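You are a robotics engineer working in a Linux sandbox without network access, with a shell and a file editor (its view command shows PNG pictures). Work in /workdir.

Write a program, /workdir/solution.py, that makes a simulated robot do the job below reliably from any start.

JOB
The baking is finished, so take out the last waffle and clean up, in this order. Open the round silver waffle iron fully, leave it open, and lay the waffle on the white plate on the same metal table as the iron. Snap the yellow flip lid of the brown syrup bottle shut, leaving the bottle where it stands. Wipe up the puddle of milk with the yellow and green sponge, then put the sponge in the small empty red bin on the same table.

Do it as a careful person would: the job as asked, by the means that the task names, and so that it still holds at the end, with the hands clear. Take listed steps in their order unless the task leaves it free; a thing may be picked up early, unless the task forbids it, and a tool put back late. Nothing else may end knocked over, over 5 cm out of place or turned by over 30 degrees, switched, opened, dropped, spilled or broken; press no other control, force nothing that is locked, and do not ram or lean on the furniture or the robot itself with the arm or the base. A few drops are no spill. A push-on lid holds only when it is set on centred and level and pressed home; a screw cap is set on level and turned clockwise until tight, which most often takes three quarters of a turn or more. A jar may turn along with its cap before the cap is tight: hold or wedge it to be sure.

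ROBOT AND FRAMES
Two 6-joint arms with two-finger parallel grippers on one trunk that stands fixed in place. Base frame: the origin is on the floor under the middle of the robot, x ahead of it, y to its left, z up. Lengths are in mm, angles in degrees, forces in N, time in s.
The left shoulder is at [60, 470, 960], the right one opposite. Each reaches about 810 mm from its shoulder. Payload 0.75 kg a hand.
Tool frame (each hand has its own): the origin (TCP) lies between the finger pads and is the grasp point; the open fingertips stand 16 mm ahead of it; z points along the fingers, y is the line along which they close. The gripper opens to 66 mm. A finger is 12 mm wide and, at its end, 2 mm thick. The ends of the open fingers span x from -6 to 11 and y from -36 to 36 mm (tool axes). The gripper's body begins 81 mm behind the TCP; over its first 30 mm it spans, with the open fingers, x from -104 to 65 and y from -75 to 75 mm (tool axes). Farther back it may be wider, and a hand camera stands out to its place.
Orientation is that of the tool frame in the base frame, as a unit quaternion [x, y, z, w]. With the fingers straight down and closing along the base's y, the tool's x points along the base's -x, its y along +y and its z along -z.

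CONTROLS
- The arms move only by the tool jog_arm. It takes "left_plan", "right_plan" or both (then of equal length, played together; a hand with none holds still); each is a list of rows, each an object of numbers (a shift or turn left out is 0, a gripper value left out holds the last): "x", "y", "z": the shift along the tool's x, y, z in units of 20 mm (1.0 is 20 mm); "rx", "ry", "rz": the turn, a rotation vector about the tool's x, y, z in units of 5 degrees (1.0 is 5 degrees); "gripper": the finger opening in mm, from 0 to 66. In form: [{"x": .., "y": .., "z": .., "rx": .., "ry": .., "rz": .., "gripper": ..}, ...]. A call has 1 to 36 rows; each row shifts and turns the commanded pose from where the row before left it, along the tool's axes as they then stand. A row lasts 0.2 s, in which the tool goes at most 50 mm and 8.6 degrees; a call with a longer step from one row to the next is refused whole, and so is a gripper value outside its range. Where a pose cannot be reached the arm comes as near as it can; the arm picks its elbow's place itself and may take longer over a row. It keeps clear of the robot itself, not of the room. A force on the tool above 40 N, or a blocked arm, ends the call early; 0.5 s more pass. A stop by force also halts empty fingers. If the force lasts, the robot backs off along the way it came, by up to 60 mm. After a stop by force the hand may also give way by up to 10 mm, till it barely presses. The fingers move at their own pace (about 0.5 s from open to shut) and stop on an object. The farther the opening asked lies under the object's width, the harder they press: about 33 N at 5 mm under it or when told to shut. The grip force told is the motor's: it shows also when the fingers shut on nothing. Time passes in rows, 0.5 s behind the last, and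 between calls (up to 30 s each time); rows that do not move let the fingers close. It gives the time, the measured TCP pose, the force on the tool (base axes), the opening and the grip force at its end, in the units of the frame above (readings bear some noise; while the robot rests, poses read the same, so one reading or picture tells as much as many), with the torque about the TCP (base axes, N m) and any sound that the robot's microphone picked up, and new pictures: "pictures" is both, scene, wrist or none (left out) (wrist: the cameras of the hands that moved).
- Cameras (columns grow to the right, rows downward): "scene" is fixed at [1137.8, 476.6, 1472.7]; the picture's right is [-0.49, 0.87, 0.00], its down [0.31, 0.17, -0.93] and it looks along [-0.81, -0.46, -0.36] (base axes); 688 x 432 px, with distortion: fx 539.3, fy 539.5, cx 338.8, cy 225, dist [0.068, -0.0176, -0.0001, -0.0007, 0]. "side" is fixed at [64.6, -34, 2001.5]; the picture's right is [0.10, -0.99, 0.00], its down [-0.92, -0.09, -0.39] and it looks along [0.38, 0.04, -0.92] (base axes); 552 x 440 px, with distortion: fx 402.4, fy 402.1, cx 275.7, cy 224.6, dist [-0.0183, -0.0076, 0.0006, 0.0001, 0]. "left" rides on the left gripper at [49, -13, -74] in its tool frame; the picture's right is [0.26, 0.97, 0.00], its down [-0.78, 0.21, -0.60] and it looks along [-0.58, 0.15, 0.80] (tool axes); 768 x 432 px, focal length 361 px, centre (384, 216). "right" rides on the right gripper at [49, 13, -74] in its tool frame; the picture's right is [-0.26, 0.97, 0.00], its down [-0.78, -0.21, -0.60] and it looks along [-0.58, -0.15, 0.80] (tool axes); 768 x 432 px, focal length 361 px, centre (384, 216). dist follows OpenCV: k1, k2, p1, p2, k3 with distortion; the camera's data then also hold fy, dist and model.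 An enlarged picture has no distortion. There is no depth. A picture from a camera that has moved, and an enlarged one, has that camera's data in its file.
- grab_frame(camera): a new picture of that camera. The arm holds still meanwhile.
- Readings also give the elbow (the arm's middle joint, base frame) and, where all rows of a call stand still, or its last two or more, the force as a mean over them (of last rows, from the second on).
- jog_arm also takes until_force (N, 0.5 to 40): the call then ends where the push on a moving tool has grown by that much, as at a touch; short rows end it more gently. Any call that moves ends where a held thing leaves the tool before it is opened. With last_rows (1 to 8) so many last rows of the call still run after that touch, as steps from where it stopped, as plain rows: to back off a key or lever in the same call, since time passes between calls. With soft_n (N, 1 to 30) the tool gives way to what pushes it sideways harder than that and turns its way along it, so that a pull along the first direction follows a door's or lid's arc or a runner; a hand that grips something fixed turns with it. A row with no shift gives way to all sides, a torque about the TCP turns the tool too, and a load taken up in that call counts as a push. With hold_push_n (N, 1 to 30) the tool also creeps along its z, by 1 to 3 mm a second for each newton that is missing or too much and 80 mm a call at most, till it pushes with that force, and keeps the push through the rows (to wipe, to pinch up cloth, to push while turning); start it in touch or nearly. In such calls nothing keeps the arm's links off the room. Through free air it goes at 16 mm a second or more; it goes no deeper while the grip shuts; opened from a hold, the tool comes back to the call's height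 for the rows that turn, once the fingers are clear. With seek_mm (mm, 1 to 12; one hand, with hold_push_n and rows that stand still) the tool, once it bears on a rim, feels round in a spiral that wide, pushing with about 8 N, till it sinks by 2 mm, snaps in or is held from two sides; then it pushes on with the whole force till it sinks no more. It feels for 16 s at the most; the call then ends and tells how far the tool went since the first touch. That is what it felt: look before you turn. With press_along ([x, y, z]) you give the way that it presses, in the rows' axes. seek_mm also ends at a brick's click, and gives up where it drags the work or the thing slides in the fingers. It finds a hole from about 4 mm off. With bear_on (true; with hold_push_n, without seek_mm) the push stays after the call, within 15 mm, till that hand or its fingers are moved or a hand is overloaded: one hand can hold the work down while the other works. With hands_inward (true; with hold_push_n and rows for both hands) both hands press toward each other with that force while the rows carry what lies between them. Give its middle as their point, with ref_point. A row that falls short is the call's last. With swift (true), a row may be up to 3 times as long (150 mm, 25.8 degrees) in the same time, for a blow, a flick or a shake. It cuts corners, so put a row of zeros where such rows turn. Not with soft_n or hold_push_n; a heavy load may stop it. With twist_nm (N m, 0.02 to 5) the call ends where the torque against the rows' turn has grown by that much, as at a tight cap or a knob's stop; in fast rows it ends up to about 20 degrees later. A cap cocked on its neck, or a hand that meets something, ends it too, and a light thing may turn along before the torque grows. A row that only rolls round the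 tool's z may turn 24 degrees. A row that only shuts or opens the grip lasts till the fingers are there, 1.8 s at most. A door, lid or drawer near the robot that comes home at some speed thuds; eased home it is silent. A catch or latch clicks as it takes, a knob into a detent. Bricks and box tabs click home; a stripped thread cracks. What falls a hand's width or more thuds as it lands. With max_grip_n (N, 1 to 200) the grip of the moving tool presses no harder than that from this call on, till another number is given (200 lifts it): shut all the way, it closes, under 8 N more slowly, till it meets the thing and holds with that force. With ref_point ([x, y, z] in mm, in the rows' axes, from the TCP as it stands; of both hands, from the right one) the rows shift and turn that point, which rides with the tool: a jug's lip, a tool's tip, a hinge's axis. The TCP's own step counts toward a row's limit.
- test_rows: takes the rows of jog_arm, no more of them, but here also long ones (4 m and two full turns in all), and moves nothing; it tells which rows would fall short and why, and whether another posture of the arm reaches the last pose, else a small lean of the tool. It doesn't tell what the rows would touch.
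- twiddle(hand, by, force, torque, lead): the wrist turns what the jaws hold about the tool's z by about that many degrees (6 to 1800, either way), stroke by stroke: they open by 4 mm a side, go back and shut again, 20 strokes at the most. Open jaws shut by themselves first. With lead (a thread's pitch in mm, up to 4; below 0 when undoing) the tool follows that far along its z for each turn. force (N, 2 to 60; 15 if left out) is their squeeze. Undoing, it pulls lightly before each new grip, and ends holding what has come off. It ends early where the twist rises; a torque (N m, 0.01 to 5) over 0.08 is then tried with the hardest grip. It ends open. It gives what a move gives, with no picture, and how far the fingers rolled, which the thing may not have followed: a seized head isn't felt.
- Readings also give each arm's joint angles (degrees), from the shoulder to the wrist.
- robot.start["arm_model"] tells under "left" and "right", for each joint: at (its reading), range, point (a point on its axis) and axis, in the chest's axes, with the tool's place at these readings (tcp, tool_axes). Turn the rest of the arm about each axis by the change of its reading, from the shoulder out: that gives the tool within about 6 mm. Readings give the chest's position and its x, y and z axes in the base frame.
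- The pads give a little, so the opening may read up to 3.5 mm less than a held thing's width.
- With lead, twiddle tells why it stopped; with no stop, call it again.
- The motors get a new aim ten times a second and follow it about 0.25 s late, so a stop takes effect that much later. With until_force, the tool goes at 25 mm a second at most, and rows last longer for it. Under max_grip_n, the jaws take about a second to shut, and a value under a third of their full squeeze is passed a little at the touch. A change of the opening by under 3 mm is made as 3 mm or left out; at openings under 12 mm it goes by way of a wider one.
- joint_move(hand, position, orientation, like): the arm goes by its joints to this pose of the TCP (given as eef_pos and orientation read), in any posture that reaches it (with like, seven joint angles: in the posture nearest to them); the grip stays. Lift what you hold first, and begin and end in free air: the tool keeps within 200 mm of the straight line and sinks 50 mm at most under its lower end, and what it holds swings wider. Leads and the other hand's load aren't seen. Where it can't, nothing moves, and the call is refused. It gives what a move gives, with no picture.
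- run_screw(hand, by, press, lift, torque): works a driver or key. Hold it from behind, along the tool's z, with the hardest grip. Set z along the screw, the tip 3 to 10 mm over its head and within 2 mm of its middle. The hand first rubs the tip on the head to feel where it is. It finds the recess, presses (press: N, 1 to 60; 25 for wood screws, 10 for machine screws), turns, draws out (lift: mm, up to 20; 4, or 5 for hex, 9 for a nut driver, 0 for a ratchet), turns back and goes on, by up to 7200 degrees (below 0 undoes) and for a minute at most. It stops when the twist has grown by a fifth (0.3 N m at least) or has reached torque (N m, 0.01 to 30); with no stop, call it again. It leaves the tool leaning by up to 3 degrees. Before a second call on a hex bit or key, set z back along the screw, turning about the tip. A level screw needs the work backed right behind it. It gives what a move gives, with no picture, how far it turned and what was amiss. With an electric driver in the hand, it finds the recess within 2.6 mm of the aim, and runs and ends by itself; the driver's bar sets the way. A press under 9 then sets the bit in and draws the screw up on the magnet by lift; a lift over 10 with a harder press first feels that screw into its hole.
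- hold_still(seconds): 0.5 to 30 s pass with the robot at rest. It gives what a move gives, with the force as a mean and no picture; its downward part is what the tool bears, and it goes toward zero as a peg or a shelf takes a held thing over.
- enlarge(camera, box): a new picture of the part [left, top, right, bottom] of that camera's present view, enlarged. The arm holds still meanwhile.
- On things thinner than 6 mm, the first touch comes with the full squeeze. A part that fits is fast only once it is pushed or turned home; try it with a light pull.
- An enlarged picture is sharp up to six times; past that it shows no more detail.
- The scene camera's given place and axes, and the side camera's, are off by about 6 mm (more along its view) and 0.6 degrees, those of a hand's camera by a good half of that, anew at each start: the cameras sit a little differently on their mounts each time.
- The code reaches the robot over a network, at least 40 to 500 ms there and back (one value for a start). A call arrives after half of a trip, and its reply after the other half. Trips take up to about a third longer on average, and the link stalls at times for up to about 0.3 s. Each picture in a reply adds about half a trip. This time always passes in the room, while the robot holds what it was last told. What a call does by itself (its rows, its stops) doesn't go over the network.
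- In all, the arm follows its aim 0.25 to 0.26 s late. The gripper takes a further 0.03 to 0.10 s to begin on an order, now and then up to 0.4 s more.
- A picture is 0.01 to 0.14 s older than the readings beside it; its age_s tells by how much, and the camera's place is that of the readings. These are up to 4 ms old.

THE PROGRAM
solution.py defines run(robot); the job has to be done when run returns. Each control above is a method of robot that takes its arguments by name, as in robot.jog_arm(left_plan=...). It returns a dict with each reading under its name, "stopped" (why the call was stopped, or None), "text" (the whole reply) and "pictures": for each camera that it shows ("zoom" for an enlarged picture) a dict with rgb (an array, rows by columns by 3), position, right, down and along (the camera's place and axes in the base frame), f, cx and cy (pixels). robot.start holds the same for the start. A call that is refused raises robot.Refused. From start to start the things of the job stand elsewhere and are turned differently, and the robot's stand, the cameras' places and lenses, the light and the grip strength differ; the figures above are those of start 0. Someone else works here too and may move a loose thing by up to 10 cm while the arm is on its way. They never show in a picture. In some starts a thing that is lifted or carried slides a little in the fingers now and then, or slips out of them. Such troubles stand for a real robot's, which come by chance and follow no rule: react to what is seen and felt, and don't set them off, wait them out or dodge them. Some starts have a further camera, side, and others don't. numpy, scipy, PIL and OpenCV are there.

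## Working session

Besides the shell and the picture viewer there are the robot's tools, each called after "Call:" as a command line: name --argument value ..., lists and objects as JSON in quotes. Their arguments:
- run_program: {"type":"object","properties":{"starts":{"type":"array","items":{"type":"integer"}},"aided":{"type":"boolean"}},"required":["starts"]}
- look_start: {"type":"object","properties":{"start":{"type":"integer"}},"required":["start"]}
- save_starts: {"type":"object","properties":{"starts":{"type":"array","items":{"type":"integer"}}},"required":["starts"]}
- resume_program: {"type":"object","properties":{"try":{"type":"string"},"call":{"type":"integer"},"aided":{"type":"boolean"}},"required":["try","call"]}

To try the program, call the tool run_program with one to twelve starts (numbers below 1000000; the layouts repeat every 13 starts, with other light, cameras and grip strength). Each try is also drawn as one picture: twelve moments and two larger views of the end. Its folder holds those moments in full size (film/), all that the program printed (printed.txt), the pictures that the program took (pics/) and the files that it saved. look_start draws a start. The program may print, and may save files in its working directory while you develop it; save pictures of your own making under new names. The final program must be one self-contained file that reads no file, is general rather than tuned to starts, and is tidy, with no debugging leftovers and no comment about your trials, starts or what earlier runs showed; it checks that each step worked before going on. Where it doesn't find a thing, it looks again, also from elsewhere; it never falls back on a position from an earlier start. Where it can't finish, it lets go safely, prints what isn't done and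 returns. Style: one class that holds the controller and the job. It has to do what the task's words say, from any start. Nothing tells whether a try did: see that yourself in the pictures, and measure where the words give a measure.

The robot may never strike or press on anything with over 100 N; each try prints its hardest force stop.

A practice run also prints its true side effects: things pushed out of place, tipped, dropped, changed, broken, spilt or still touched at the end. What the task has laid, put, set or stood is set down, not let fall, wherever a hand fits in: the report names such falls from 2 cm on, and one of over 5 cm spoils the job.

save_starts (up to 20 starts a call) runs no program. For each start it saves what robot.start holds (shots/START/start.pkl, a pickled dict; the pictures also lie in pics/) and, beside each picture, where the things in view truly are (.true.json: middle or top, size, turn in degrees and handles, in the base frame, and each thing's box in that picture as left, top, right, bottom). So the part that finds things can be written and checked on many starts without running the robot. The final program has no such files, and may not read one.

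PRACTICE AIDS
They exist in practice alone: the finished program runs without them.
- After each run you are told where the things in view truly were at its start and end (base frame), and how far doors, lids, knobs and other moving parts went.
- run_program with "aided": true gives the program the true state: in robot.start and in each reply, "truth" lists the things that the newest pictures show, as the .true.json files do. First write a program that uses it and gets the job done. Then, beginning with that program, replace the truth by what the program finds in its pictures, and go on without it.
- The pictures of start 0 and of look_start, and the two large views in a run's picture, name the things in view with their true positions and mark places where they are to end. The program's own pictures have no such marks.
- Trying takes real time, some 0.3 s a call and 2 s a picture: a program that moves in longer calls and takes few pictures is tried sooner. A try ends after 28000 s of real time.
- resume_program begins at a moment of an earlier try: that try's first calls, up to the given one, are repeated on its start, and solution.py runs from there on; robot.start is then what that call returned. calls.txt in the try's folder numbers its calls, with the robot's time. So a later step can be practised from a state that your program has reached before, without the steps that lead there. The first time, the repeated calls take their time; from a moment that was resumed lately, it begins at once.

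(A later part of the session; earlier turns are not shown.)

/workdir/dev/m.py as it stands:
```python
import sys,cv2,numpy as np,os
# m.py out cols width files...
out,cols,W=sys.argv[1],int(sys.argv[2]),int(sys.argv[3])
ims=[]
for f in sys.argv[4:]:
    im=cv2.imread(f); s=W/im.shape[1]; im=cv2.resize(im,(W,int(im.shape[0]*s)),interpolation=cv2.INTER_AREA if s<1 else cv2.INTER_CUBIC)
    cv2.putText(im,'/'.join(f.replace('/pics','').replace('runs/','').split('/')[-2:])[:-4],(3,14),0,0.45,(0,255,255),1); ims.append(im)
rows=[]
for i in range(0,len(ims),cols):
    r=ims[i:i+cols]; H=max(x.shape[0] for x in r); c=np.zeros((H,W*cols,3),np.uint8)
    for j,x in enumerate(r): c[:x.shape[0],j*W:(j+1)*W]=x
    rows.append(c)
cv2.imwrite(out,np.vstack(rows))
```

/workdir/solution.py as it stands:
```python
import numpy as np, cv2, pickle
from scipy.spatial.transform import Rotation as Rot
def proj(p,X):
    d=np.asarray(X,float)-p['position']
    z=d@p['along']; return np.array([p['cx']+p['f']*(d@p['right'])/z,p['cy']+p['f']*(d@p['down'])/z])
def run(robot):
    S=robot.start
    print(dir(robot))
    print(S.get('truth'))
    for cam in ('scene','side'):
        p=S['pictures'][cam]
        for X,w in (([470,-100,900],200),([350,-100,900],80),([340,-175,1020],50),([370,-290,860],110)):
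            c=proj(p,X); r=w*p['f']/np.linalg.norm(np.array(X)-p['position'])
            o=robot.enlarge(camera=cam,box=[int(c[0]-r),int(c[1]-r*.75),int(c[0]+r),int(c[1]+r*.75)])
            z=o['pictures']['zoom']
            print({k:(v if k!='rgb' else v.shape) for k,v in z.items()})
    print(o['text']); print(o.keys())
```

View /workdir/view/a.png

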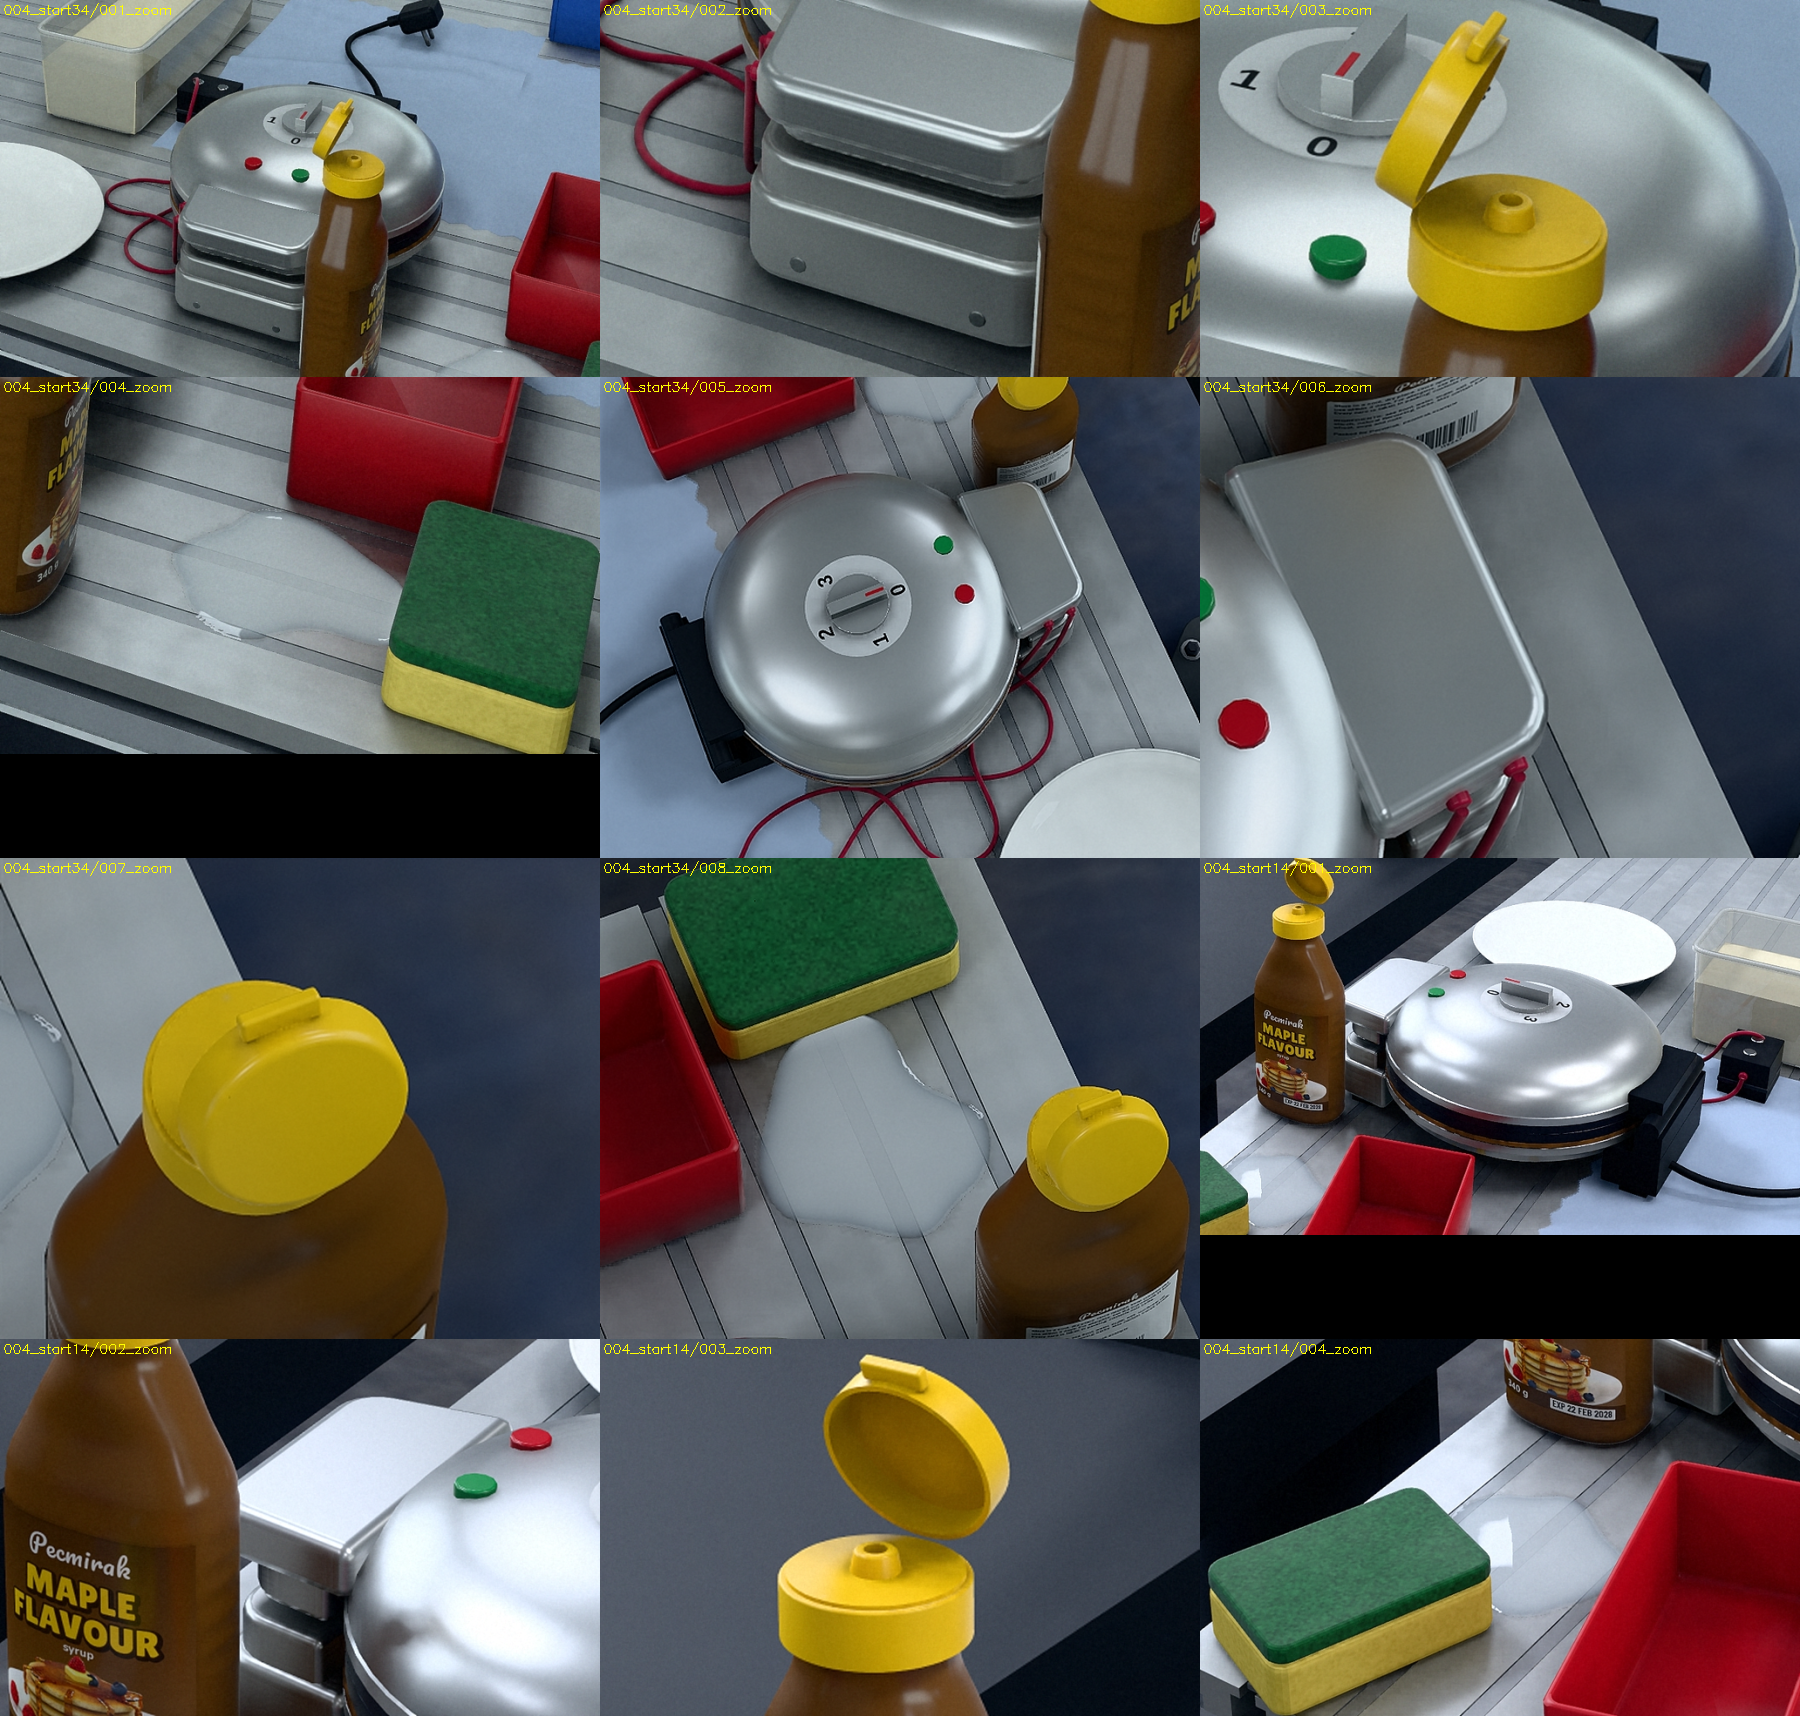

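```bash
cd /workdir && cat > dev/lib0.py <<'E'
import numpy as np, cv2, pickle
from scipy.spatial.transform import Rotation as Rot
np.set_printoptions(precision=1,suppress=True,linewidth=200)
def proj(p,X):
    d=np.asarray(X,float)-p['position']
    z=d@p['along']; return np.stack([p['cx']+p['f']*(d@p['right'])/z,p['cy']+p['f']*(d@p['down'])/z],-1)
def tool(az,pitch,roll=0):
    """fingers point at azimuth az, pitch below horizontal; roll 0: camera on top, jaws level"""
    a,p=np.radians([az,pitch])
    z=np.array([np.cos(a)*np.cos(p),np.sin(a)*np.cos(p),-np.sin(p)])
    y=np.array([np.sin(a),-np.cos(a),0]); x=np.cross(y,z)
    return np.stack([x,y,z],1)@Rot.from_euler('z',roll,degrees=True).as_matrix()
class B:
    def __init__(s,robot):
        s.r=robot; s.o=dict(robot.start); s.cmd={h:s.pose(h) for h in('left','right')}
        s.truth=robot.start.get('truth')
    def pose(s,h): return np.array(s.o[h+'_eef_pos'],float),Rot.from_quat(s.o[h+'_orientation']).as_matrix()
    def up(s,o):
        s.o.update(o); return o
    def T(s,n): return next((t for t in s.o.get('truth',[]) if t['name']==n),None)
    def rows(s,p0,R0,way,step,turn):
        rows=[]
        for p,R in way:
            p=np.array(p,float); rv=Rot.from_matrix(R0.T@R).as_rotvec()
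            n=int(max(1,np.ceil(np.linalg.norm(p-p0)/step),np.ceil(np.degrees(np.linalg.norm(rv))/turn)))
            for i in range(n):
                Ri=R0@Rot.from_rotvec(rv*i/n).as_matrix(); d=Ri.T@(p-p0)/n/20; w=np.degrees(rv)/n/5
                rows.append(dict(zip(('x','y','z','rx','ry','rz'),map(float,[*d,*w]))))
            p0,R0=p,R
        return rows
    def path(s,h,way,step=35,turn=7,grip=None,tag='',**k):
        rows=s.rows(*s.cmd[h],way,step,turn)
        if grip is not None: rows[0]['gripper']=grip
        pics=k.pop('pictures',None)
        for i in range(0,len(rows),36):
            if pics and i+36>=len(rows): k['pictures']=pics
            o=s.up(s.r.jog_arm(**{h+'_plan':rows[i:i+36]},**k))
            if o['stopped']: break
        s.cmd[h]=(np.array(way[-1][0],float),way[-1][1])
        s.say(h,tag)
        if o['stopped']: s.cmd[h]=s.pose(h)
        return o
    def go(s,h,p,R=None,**k): return s.path(h,[(p,s.cmd[h][1] if R is None else R)],**k)
    def grip(s,h,g,**k):
        o=s.up(s.r.jog_arm(**{h+'_plan':[{'gripper':g}]},**k)); s.say(h,'grip'); return o
    def say(s,h,tag=''):
        p,R=s.pose(h); c,C=s.cmd[h]; o=s.o
        print(f"{tag} t{o['time']:.0f} {h[0]} p{p} e{p-c} r{np.degrees(Rot.from_matrix(R@C.T).as_rotvec())} F{np.array(o[h+'_ft_force'])} g{o[h+'_opening']}/{o[h+'_gripper_force']}",o['stopped'] or '',o.get('sound',''))
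    def zoom(s,cam,X,w):
        p=s.r.start['pictures'][cam] if cam in('scene','side') and cam in s.r.start.get('pictures',{}) else s.r.grab_frame(camera=cam)['pictures'][cam]
        c=proj(p,X); r=w*p['f']/np.linalg.norm(np.array(X)-p['position']); H,W=p['rgb'].shape[:2]
        o=s.r.enlarge(camera=cam,box=[max(0,int(c[0]-r)),max(0,int(c[1]-r*H/W)),min(W,int(c[0]+r)),min(H,int(c[1]+r*H/W))])
        if 'truth' in o: s.o['truth']=o['truth']
        return o['pictures']['zoom']
E
cat > dev/kin.py <<'E'
import numpy as np,pickle
from scipy.spatial.transform import Rotation as Rot
from scipy.optimize import least_squares
from lib0 import tool
AM=pickle.load(open('/workdir/shots/0/start.pkl','rb'))['arm_model']
def fk(h,q,all=False):
    m=AM[h]; R=np.eye(3); t=np.zeros(3); pts=[];axs=[]
    for i in range(7):
        a=np.array(m['axis'][i]); p=np.array(m['point'][i])
        pts.append(R@p+t+[0,0,960]); axs.append(R@a)
        Ri=Rot.from_rotvec(a*np.radians(q[i]-m['at'][i])).as_matrix()
        t=R@(p-Ri@p)+t; R=R@Ri
    P=R@np.array(m['tcp'])+t+[0,0,960]; RR=R@np.array(m['tool_axes']).T
    return (P,RR,pts,axs) if all else (P,RR)
def ik(h,p,R,q0=None):
    m=AM[h]; idx=[0,1,3,4,5,6]; rg=np.array(m['range'])[idx]
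    q0=np.array(m['at'] if q0 is None else q0)[idx]
    def f(x):
        q=np.zeros(7);q[idx]=x;P,RR=fk(h,q)
        return np.r_[P-p,200*Rot.from_matrix(RR@R.T).as_rotvec()]
    r=least_squares(f,np.clip(q0,rg[:,0]+.1,rg[:,1]-.1),bounds=(rg[:,0],rg[:,1]));q=np.zeros(7);q[idx]=r.x
    return q,np.linalg.norm(r.fun)
E
cat > dev/e1.py <<'E'
def run(robot):
    b=B(robot); h='right'
    print(b.cmd[h][1], tool(0,90,180))
    for p,az,pi,ro in [([300,-400,1150],15,90,180),([380,-330,1100],24,90,180),([380,-330,1100],24,90,180),([380,-330,1100],24,90,90),([380,-330,1100],24,90,20),([330,-200,1150],45,70,20),([380,-100,1100],45,70,20)]:
        o=b.go(h,p,tool(az,pi,ro),pictures='wrist'); print(o[h+'_joint angles'])
    print(o['text'])
    print(robot.test_rows(right_plan=[{'z':30}])['text'])
E
cat dev/lib0.py dev/e1.py > solution.py
```

```text
(no output)
```

Call:
run_program --starts '[34]' --aided true

```text
start 34: the program ran to its end; ended at 13 s after 8 calls; force stops 0; side effects: sponge was laid on the spill, not wiped over it; picture: runs/005_start34/film.png
truly, at the start (base frame, mm): waffle iron lid middle [480.0, -100.0, 925.0], turned to -0.0 degrees (shut 0.0, open 100.0); side plate middle [385.0, 133.0, 860.0], turned -84.0 degrees; maple flavour bottle flip lid middle [340.0, -164.0, 1037.0], turned to 70.0 degrees (shut 0.0, open 150.0); sponge middle [370.0, -360.0, 866.0]; red bin top [505.0, -310.0, 854.0], turned -90.0 degrees; maple flavour bottle middle [340.0, -180.0, 933.0], turned 0.0 degrees; small bin middle [505.0, -310.0, 878.0], turned -90.0 degrees
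truly, at the end (base frame, mm): waffle iron lid middle [480.0, -100.0, 925.0], turned to -0.0 degrees (shut 0.0, open 100.0); side plate middle [385.0, 133.0, 860.0], turned -84.0 degrees; maple flavour bottle flip lid middle [340.0, -164.0, 1037.0], turned to 70.0 degrees (shut 0.0, open 150.0); sponge middle [370.0, -360.0, 866.0]; red bin top [505.0, -310.0, 854.0], turned -90.0 degrees; browning dial middle [490.0, -100.0, 954.0], turned to 0.0 degrees (shut 0.0, open 240.0); maple flavour bottle middle [340.0, -180.0, 933.0], turned 0.0 degrees; waffle iron middle [484.0, -100.0, 876.0], turned -90.0 degrees; front pull cord middle [485.0, -1.0, 860.0]; rear pull cord middle [491.0, 9.0, 865.0]; small bin middle [505.0, -310.0, 878.0], turned -90.0 degrees; lid pull block middle [630.0, 40.0, 868.0], turned -90.0 degrees; waffle iron cord middle [756.0, -74.0, 862.0]
truly, parts that move: waffle iron lid turns from 0 (shut) to 100 (open) degrees: -0 at the start, -0 to -0 on the way, -0 at the end; maple flavour bottle flip lid turns from 0 (shut) to 150 (open) degrees: 70 at the start, 70 to 70 on the way, 70 at the end; browning dial turns from 0 (shut) to 240 (open) degrees: 0 at the start, 0 to 0 on the way, 0 at the end
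[[-1.  0. -0.]
 [ 0.  1. -0.]
 [ 0. -0. -1.]] [[-1. -0.  0.]
 [-0.  1.  0.]
 [-0. -0. -1.]]
 t1 r p[ 298.6 -401.6 1151.9] e[-1.4 -1.6  1.9] r[-0.2 -0.4 -0.3] F[-1.4  0.   3.2] g66.0/0.0  
[16.2, -18.6, 0.0, 91.5, -0.3, 106.8, 1.4]
 t3 r p[ 377.9 -332.4 1100.5] e[-2.1 -2.4  0.5] r[-0.4  0.3 -0.5] F[-11.8  -5.3  -6.9] g66.0/0.1  
[23.6, -1.7, 0.0, 84.4, -0.3, 97.8, -0.1]
 t4 r p[ 379.3 -331.7 1099.8] e[-0.7 -1.7 -0.2] r[-0.4  0.3 -0.2] F[-10.9  -6.8  -7.2] g66.0/0.1  
[23.6, -1.5, 0.0, 84.1, -0.3, 97.8, -0.3]
 t7 r p[ 379.6 -330.6 1100.2] e[-0.4 -0.6  0.2] r[-0.3  0.2 -0.6] F[-4.2 -3.7 -2.7] g66.0/0.0  
[23.7, -1.4, 0.0, 84.0, -0.3, 97.6, -89.8]
 t10 r p[ 379.9 -330.4 1100.2] e[-0.1 -0.4  0.2] r[-0.3  0.1 -0.4] F[-4.7 -2.3 -3.1] g66.0/0.0  
[23.7, -1.4, 0.0, 84.0, -0.3, 97.5, -159.9]
 t11 r p[ 330.8 -201.7 1137.9] e[  0.8  -1.7 -12.1] r[-1.8  1.7 -0.1] F[ 0.9 -0.2 -6.2] g66.0/0.1  
[44.8, -6.0, 0.0, 83.7, -0.1, 84.7, -160.1]
 t13 r p[ 377.8 -103.8 1097. ] e[-2.2 -3.8 -3. ] r[-0.9  0.6  0. ] F[ -9.8 -13.3  -7.8] g66.0/0.0  
[49.8, 12.7, 0.0, 68.5, -1.9, 79.9, -155.2]
time: 12.6
left_eef_pos: [299.8, 470.2, 1158.2]
left_orientation: [0.001, 1.0, -0.001, -0.004]
left_ft_force: [-0.5, -0.9, 0.7]
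left_wrist_torque: [0.07, -0.01, 0.04]
left_opening: 66.0
left_gripper_force: 0.1
left_joint angles: [-0.1, -19.3, 0.0, 90.8, 0.1, 109.0, -0.2]
left_elbow: [16.9, 470.0, 1262.9]
right_eef_pos: [377.8, -103.8, 1097.0]
right_orientation: [0.963, 0.214, 0.14, -0.087]
right_ft_force: [-9.8, -13.3, -7.8]
right_wrist_torque: [-0.22, 0.31, 0.02]
right_opening: 66.0
right_gripper_force: 0.0
right_joint angles: [49.8, 12.7, 0.0, 68.5, -1.9, 79.9, -155.2]
right_elbow: [140.0, -375.1, 1239.8]
right joints allow a turn about the tool's z of: [330.0, -20.0]
chest position: [-0.2, -0.0, 959.8]
chest axes: [[1.0, 0.0, 0.0], [0.0, 1.0, 0.0], [0.0, 0.0, 1.0]]
right hand would fall short: row 1 (row 1: joint 2 at its end (1 is at the shoulder); short by 158.0 mm and 0.0 degrees; no clear posture reaches the last pose from here)
```

```bash
cd /workdir && sed -i 's/y=np.array(\[np.sin(a),-np.cos(a),0\])/y=np.array([-np.sin(a),np.cos(a),0])/' dev/lib0.py && ls runs/005_start34/pics | tr '\n' ' '; python3 dev/m.py view/a.png 2 768 runs/005_start34/pics/00[1267]_right.png; python3 -c "
import json
for t in json.load(open('runs/005_start34/pics/007_right.true.json'))['things']: print(t)"
```

```text
000_left.json 000_left.png 000_right.json 000_right.png 000_scene.json 000_scene.png 000_side.json 000_side.png 001_right.json 001_right.png 002_right.json 002_right.png 003_right.json 003_right.png 004_right.json 004_right.png 006_right.json 006_right.png 007_right.json 007_right.png 008_right.json 008_right.png Traceback (most recent call last):
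  File "<string>", line 3, in <module>
    for t in json.load(open('runs/005_start34/pics/007_right.true.json'))['things']: print(t)
                       ~~~~^^^^^^^^^^^^^^^^^^^^^^^^^^^^^^^^^^^^^^^^^^^^^
FileNotFoundError: [Errno 2] No such file or directory: 'runs/005_start34/pics/007_right.true.json'
```

View /workdir/view/a.png

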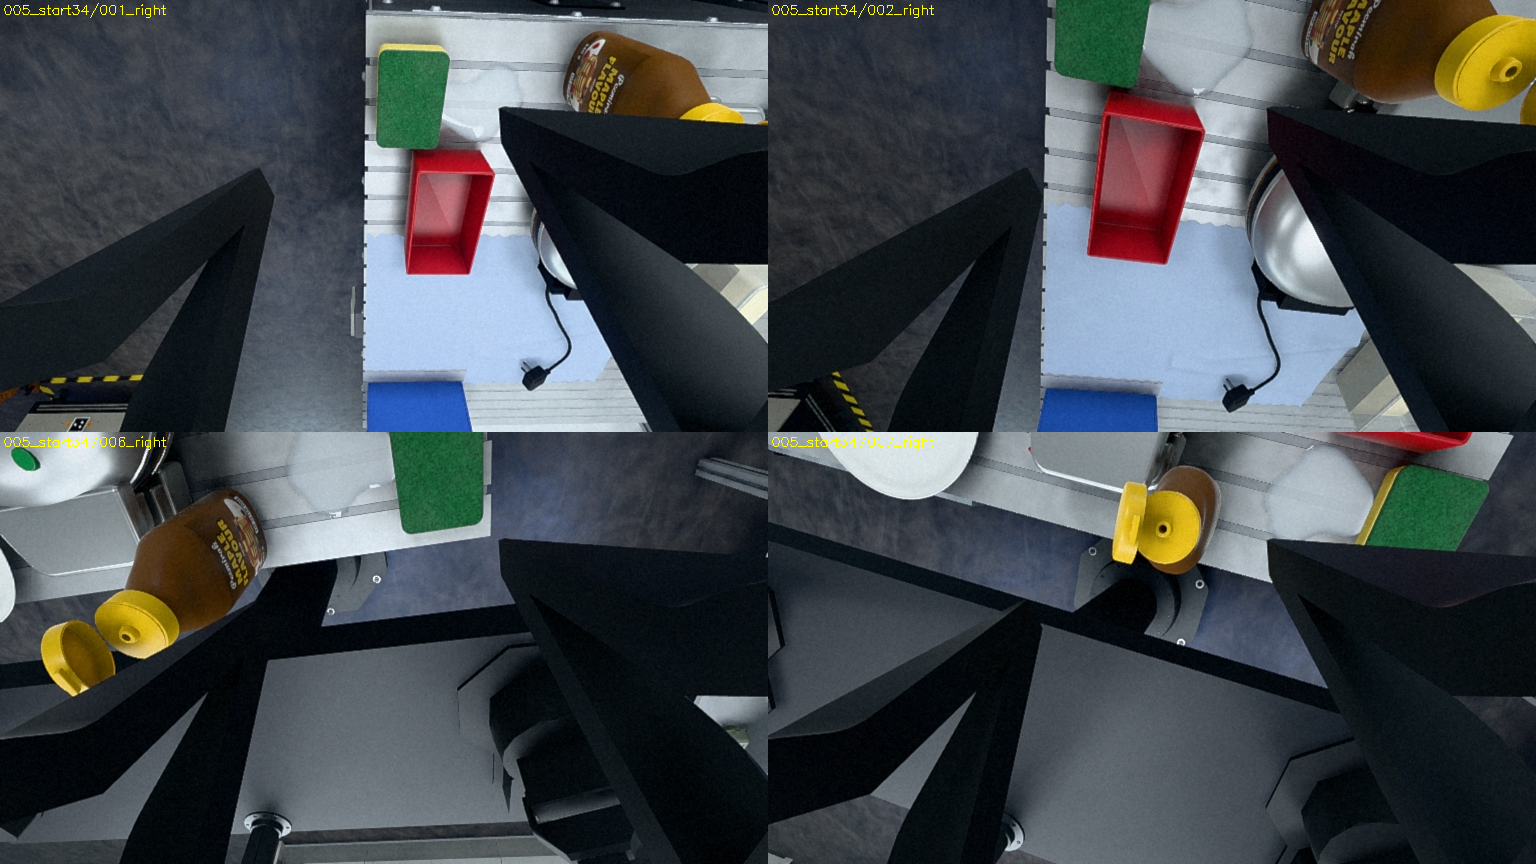

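```bash
cd /workdir && cat > dev/e1.py <<'E'
def run(robot):
    b=B(robot); h='right'
    b.zoom('scene',[300,-470,1250],200)
    b.zoom('scene',[300,470,1250],200)
    for p,az,pi,ro in [([250,-300,1150],40,80,0),([220,-110,1100],10,50,0),([240,-105,900],5,35,0)]:
        o=b.go(h,p,tool(az,pi,ro)); print(o[h+'_joint angles'])
    b.zoom(h,[350,-100,910],70)
    for t in b.o['truth']: print(t)
    for p,az,pi,ro in [([220,-110,1100],10,50,0),([250,-300,1150],40,80,0)]:
        o=b.go(h,p,tool(az,pi,ro))
    h='left'
    for p,az,pi,ro in [([280,150,1100],-55,60,0),([320,20,925],-70,35,0)]:
        o=b.go(h,p,tool(az,pi,ro)); print(o[h+'_joint angles'])
    b.zoom(h,[360,-70,910],70)
E
cat dev/lib0.py dev/e1.py > solution.py
```

```text
(no output)
```

Call:
run_program --starts '[14]' --aided true

```text
start 14: the program ran to its end; ended at 20 s after 13 calls; force stops 0; side effects: sponge was laid on the spill, not wiped over it; picture: runs/006_start14/film.png
truly, at the start (base frame, mm): waffle iron lid middle [480.0, -100.0, 925.0], turned to -0.0 degrees (shut 0.0, open 100.0); side plate middle [419.0, 186.0, 860.0], turned 0.0 degrees; maple flavour bottle flip lid middle [340.0, -164.0, 1037.0], turned to 70.0 degrees (shut 0.0, open 150.0); sponge middle [351.0, -355.0, 866.0]; red bin top [497.0, -321.0, 854.0], turned -166.0 degrees; maple flavour bottle middle [340.0, -180.0, 933.0], turned 0.0 degrees; small bin middle [497.0, -321.0, 878.0], turned -166.0 degrees
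truly, at the end (base frame, mm): waffle iron lid middle [480.0, -100.0, 925.0], turned to -0.0 degrees (shut 0.0, open 100.0); side plate middle [419.0, 186.0, 860.0], turned 0.0 degrees; maple flavour bottle flip lid middle [340.0, -164.0, 1037.0], turned to 70.0 degrees (shut 0.0, open 150.0); sponge middle [351.0, -355.0, 866.0]; red bin top [497.0, -321.0, 854.0], turned -166.0 degrees; front pull cord middle [485.0, -1.0, 860.0]; rear pull cord middle [491.0, 9.0, 865.0]; maple flavour bottle middle [340.0, -180.0, 933.0], turned 0.0 degrees; waffle iron middle [484.0, -100.0, 876.0], turned -90.0 degrees; browning dial middle [490.0, -100.0, 954.0], turned to 0.0 degrees (shut 0.0, open 240.0); lid pull block middle [630.0, 40.0, 868.0], turned -90.0 degrees; small bin middle [497.0, -321.0, 878.0], turned -166.0 degrees; batter tub middle [708.0, 137.0, 895.0], turned -90.0 degrees
truly, parts that move: waffle iron lid turns from 0 (shut) to 100 (open) degrees: -0 at the start, -0 to -0 on the way, -0 at the end; maple flavour bottle flip lid turns from 0 (shut) to 150 (open) degrees: 70 at the start, 70 to 70 on the way, 70 at the end; browning dial turns from 0 (shut) to 240 (open) degrees: 0 at the start, 0 to 0 on the way, 0 at the end
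19.4, -68.4, 61.1, 127.6]
{'name': 'waffle iron lid', 'centre': [480.0, -100.0, 925.0], 'handles': [[358.0, -100.0, 925.0]], 'moves': 'turns', 'axis': [0.0, 1.0, 0.0], 'pivot': [606.0, -100.0, 906.0], 'now': -0.0, 'shut_open': [0.0, 100.0]}
{'name': 'side plate', 'centre': [419.0, 186.0, 860.0], 'size': [200.0, 197.0, 20.0], 'yaw': 0.0, 'tilt': 0, 'foot_top_z': [850.0, 870.0]}
{'name': 'maple flavour bottle flip lid', 'centre': [340.0, -164.0, 1037.0], 'handles': [[340.0, -174.0, 1055.0]], 'moves': 'turns', 'axis': [-1.0, 0.0, 0.0], 'pivot': [340.0, -161.0, 1017.0], 'now': 70.0, 'shut_open': [0.0, 150.0]}
{'name': 'sponge', 'centre': [351.0, -355.0, 866.0], 'corners': [[396.0, -325.0, 853.0], [341.0, -302.0, 853.0], [306.0, -384.0, 867.0], [361.0, -408.0, 853.0]], 'top_z': 882.0}
{'name': 'red bin', 'top': [497.0, -321.0, 854.0], 'size': [74.0, 142.0], 'yaw': -166.0}
{'name': 'maple flavour bottle', 'centre': [340.0, -180.0, 933.0], 'size': [72.0, 46.0, 166.0], 'yaw': 0.0, 'tilt': 0, 'foot_top_z': [850.0, 1016.0]}
{'name': 'waffle iron', 'centre': [484.0, -100.0, 876.0], 'size': [208.0, 262.0, 52.0], 'yaw': -90.0, 'tilt': 0, 'foot_top_z': [850.0, 903.0]}
{'name': 'browning dial', 'centre': [490.0, -100.0, 954.0], 'handles': [[490.0, -100.0, 958.0]], 'moves': 'turns', 'axis': [0.0, 0.0, -1.0], 'pivot': [490.0, -100.0, 950.0], 'now': 0.0, 'shut_open': [0.0, 240.0]}
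{'name': 'front pull cord', 'centre': [485.0, -1.0, 860.0], 'corners': [[630.0, 13.0, 870.0], [630.0, 13.0, 870.0], [362.0, -49.0, 925.0], [362.0, -49.0, 925.0]], 'top_z': 925.0}
{'name': 'rear pull cord', 'centre': [491.0, 9.0, 865.0], 'corners': [[633.0, 56.0, 886.0], [630.0, 68.0, 870.0], [396.0, 2.0, 852.0], [379.0, -46.0, 925.0]], 'top_z': 925.0}
{'name': 'small bin', 'centre': [497.0, -321.0, 878.0], 'size': [82.0, 150.0, 56.0], 'yaw': -166.0, 'tilt': 0, 'foot_top_z': [850.0, 906.0]}
{'name': 'lid pull block', 'centre': [630.0, 40.0, 868.0], 'size': [50.0, 38.0, 34.0], 'yaw': -90.0, 'tilt': 0, 'foot_top_z': [851.0, 885.0]}
 t11 r p[ 218.4 -108.  1084.4] e[ -1.6   2.  -15.6] r[-2.5 -0.7  0.1] F[-0.1  2.  -7.4] g66.0/0.1  
 t13 r p[ 252.2 -296.8 1143.2] e[ 2.2  3.2 -6.8] r[-1.2  0.4 -0.1] F[ 0.6  2.1 -7.5] g66.0/0.1  
 t16 l p[ 278.9  154.9 1098.5] e[-1.1  4.9 -1.5] r[ 0.8 -0.1  0.5] F[-4.1  8.4 -5. ] g66.0/0.0  
[55.7, -13.8, 0.0, 102.5, -1.1, 62.1, 1.3]
 t18 l p[319.2  22.1 925.3] e[-0.8  2.1  0.3] r[ 0.7 -0.8 -0.3] F[-5.5  6.   4.2] g66.0/0.1  
[55.6, 14.1, 0.0, 116.7, 111.5, 12.1, -121.4]
```

```bash
cd /workdir && python3 dev/m.py view/a.png 2 768 runs/006_start14/pics/*zoom.png; ls runs/006_start14/pics/*zoom.json | tail -2 | xargs cat
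```

```text
{"position": [151.9, -101.0, 903.8], "right": [0.0675, 0.9758, 0.2082], "down": [-0.033, -0.2064, 0.9779], "along": [0.9972, -0.0729, 0.0182], "f": 1082.9, "cx": 298.5, "cy": 222.0, "age_s": 0.075}{"position": [276.9, 100.1, 927.7], "right": [0.8583, 0.473, -0.1988], "down": [0.1705, 0.1026, 0.98], "along": [0.484, -0.8751, 0.0075], "f": 1039.6, "cx": 415.7, "cy": 331.2, "age_s": 0.099}
```

View /workdir/view/a.png

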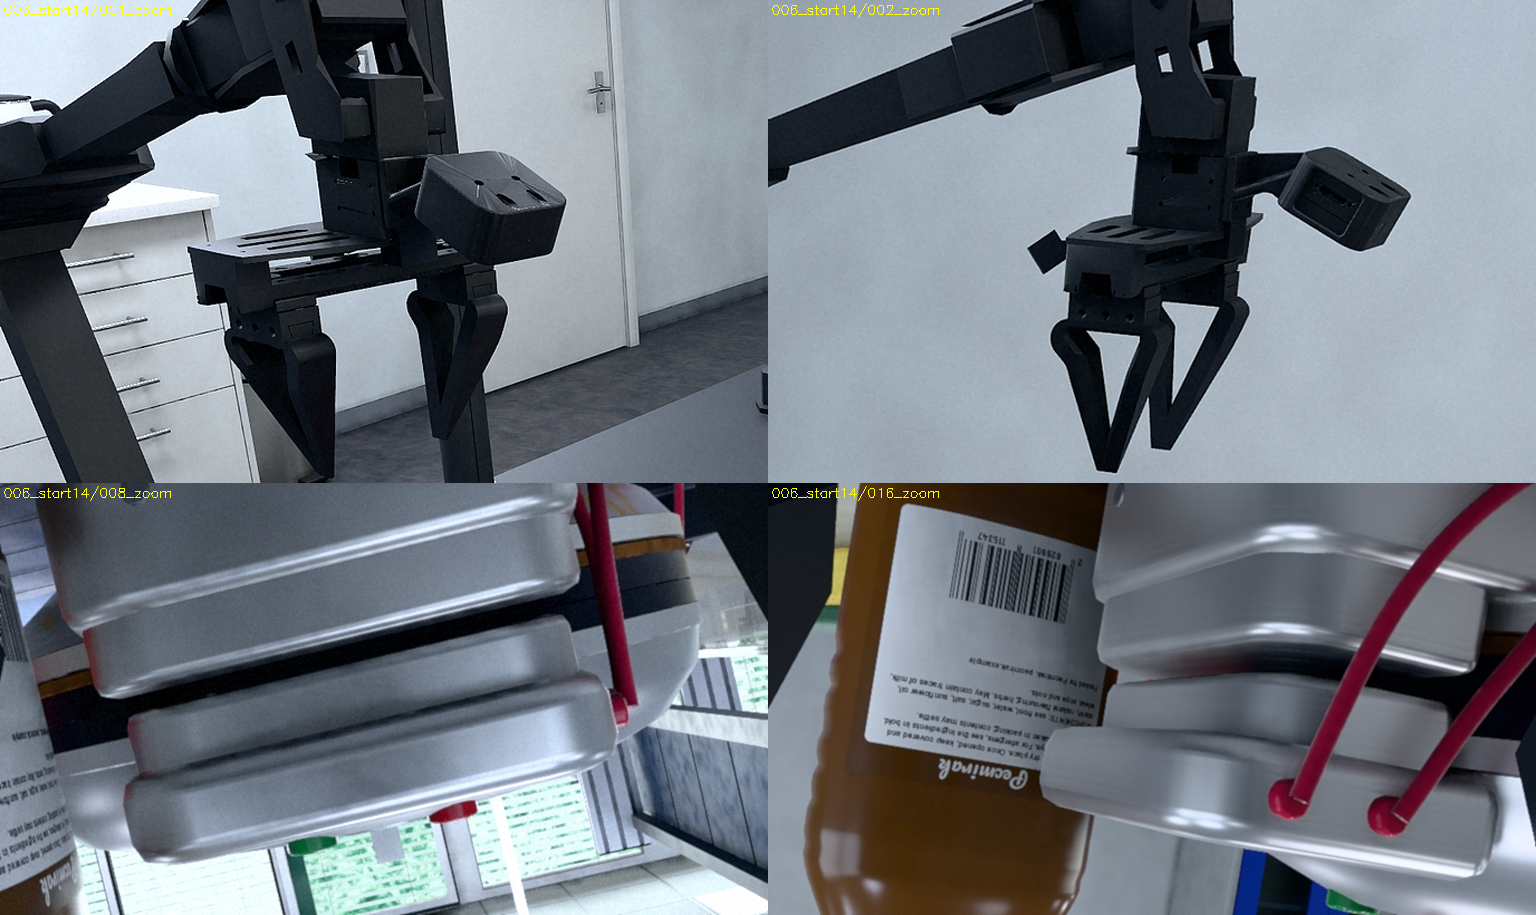

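```bash
cd /workdir && cat > dev/vis.py <<'E'
import json,cv2,numpy as np
def load(f):
    d=json.load(open(f[:-4]+'.json')); p={k:(np.array(v,float) if isinstance(v,list) else v) for k,v in d.items()}
    p['rgb']=cv2.imread(f)[:,:,::-1].copy(); return p
def proj(p,X):
    d=np.asarray(X,float)-p['position']; z=d@p['along']; x=(d@p['right'])/z; y=(d@p['down'])/z
    if p.get('dist') is not None:
        k1,k2,p1,p2,k3=p['dist']; r=x*x+y*y; s=1+k1*r+k2*r*r+k3*r**3
        x,y=x*s+2*p1*x*y+p2*(r+2*x*x),y*s+p1*(r+2*y*y)+2*p2*x*y
    return np.stack([p['cx']+p['f']*x,p['cy']+p.get('fy',p['f'])*y],-1)
def ortho(p,z,x0,x1,y0,y1,s=3,grid=10):
    X,Y=np.meshgrid(np.arange(x0,x1,1/s),np.arange(y1,y0,-1/s))
    uv=proj(p,np.stack([X,Y,X*0+z],-1)).astype(np.float32)
    im=cv2.remap(p['rgb'][:,:,::-1].copy(),uv[...,0],uv[...,1],cv2.INTER_CUBIC)
    if grid:
        for x in range(int(np.ceil(x0/grid))*grid,int(x1),grid):
            for y in range(int(np.ceil(y0/grid))*grid,int(y1),grid): cv2.circle(im,(int((x-x0)*s),int((y1-y)*s)),1,(255,0,255) if x%50 or y%50 else (0,255,255),-1)
            if x%50==0: cv2.putText(im,str(x),(int((x-x0)*s)-12,12),0,.4,(0,255,255))
        for y in range(int(np.ceil(y0/50))*50,int(y1),50): cv2.putText(im,str(y),(0,int((y1-y)*s)+4),0,.4,(0,255,255))
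    return im
E
cd dev && python3 -c "
from vis import *
a=ortho(load('../runs/004_start14/pics/005_zoom.png'),940,330,640,-230,30)
b=ortho(load('../runs/004_start14/pics/008_zoom.png'),850,280,480,-420,-160)
cv2.imwrite('../view/a.png',np.hstack([a,b]))"
```

```text
(no output)
```

View /workdir/view/a.png

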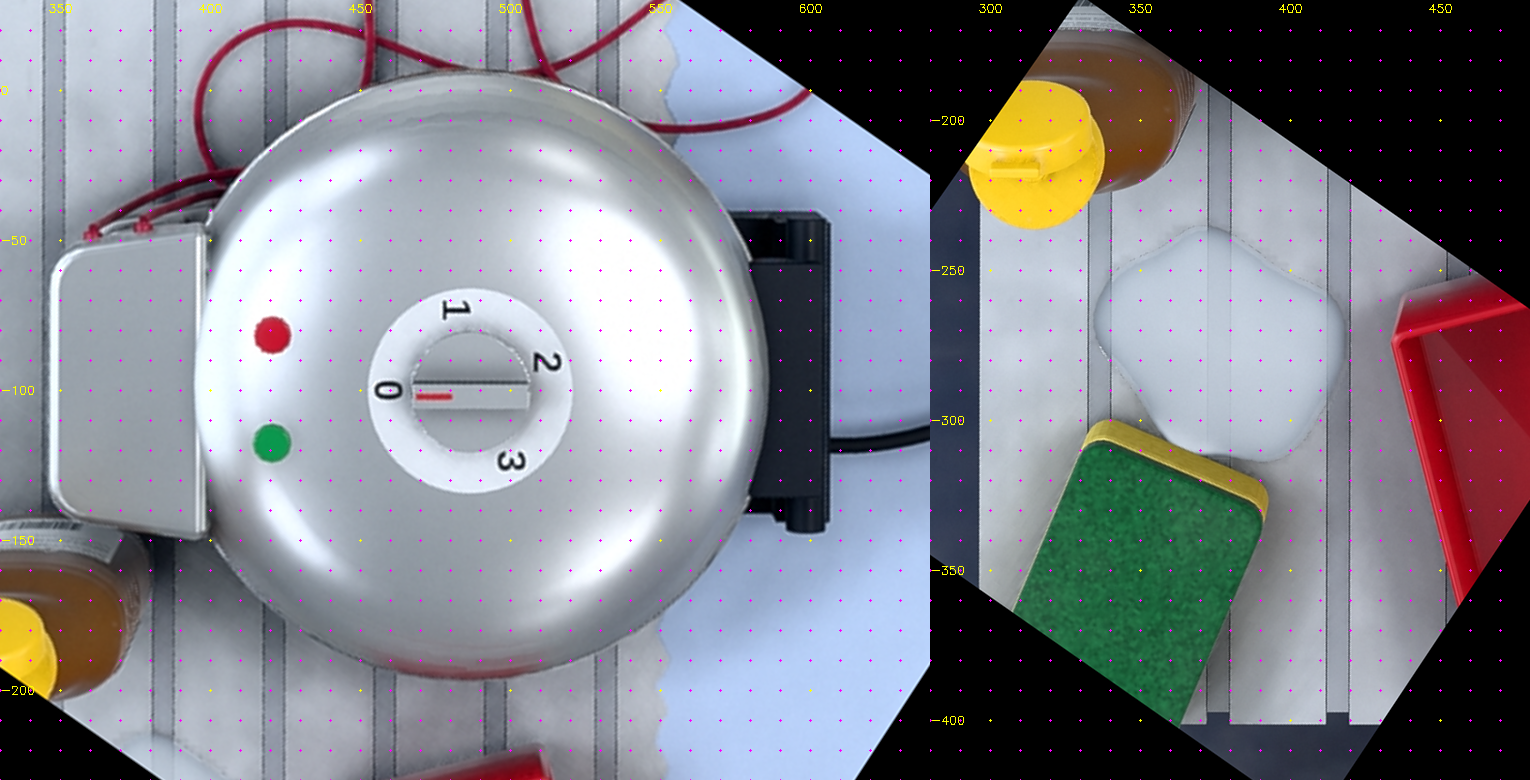

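```bash
cd /workdir && cat > dev/k1.py <<'E'
from kin import *
def arc(th,pt=(357,910),y=-90):
    a=np.radians(th); x,z=pt[0]-606,pt[1]-906
    return np.array([606+x*np.cos(a)+z*np.sin(a),y,906-x*np.sin(a)+z*np.cos(a)])
q=None
for p,az,pi in [([250,-300,1150],40,80),([230,-110,1100],15,50),([290,-100,920],12,15)]:
    q,e=ik('right',np.array(p),tool(az,pi),q); print(q,round(e,1))
for th,az,pi in [(0,12,12),(15,15,12),(30,20,15),(45,25,20),(60,30,25),(75,32,25),(90,32,20),(100,32,15)]:
    R=tool(az,pi); q,e=ik('right',arc(th)-16*R[:,2],R,q); print(th,arc(th),q,round(e,1))
E
cd dev; python3 k1.py; cd ..; cat > dev/e1.py <<'E'
def arc(th,pt=(357,910),y=-90):
    a=np.radians(th); x,z=pt[0]-606,pt[1]-906
    return np.array([606+x*np.cos(a)+z*np.sin(a),y,906-x*np.sin(a)+z*np.cos(a)])
def run(robot):
    b=B(robot); h='right'
    b.path(h,[([250,-300,1150],tool(40,80)),([230,-110,1100],tool(15,50)),([290,-100,920],tool(12,15))],grip=0)
    R=tool(12,12)
    b.go(h,[325,-96,910],R,step=15,pictures='wrist')
    b.go(h,arc(-1)-16*R[:,2],R,step=5,pictures='wrist')
    b.zoom('scene',[350,-100,910],60)
    for th,az,pi in [(5,12,12),(15,15,12),(30,20,15),(45,25,20),(60,30,25),(75,32,25),(85,32,22),(90,32,20),(95,32,18),(100,32,15)]:
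        R=tool(az,pi); o=b.go(h,arc(th)-16*R[:,2],R,step=10); print(th,b.T('waffle iron lid')['now'],[l for l in o['text'].split('\n') if 'ound' in l])
        if th in(15,60): b.zoom('scene',arc(th),150)
    b.go(h,[480,-200,1130],tool(32,60),pictures='both')
    b.zoom('scene',[490,-100,910],150);b.zoom('side',[490,-100,910],150)
    for t in b.o['truth']: 
        if 'waffle' in t['name']: print(t)
E
cat dev/lib0.py dev/e1.py > solution.py
```

```text
[ 42.1 -23.8   0.   96.7  -0.4  97.1   2. ] 0.0
[ 82.   -5.5   0.   97.7 -38.   73.7  73.3] 0.0
[ 82.9  20.9   0.  124.6 -97.1  66.8 144.4] 0.0
0 [357. -90. 910.] [  74.9   25.5    0.   121.1 -106.4   65.2  147.2] 0.0
15 [366.5 -90.  974.3] [  72.5   14.6    0.   121.5 -105.8   59.   136.9] 0.0
30 [ 392.4  -90.  1034. ] [  66.1    5.1    0.   117.9 -101.9   45.4  121.8] 0.0
45 [ 432.8  -90.  1084.9] [ 57.3   1.4   0.  108.  -83.3  30.3  94.4] 0.0
60 [ 485.   -90.  1123.6] [ 47.8   4.6   0.   92.9 -42.1  24.4  47.2] 0.0
75 [ 545.4  -90.  1147.6] [ 40.9  12.4   0.   77.9 -18.4  26.2  20.3] 0.0
90 [ 610.  -90. 1155.] [35.8 21.7  0.  65.9 -9.3 22.7  9.8] 0.0
100 [ 653.2  -90.  1150.5] [32.9 28.7  0.  59.  -3.  17.4  3. ] 0.0
```

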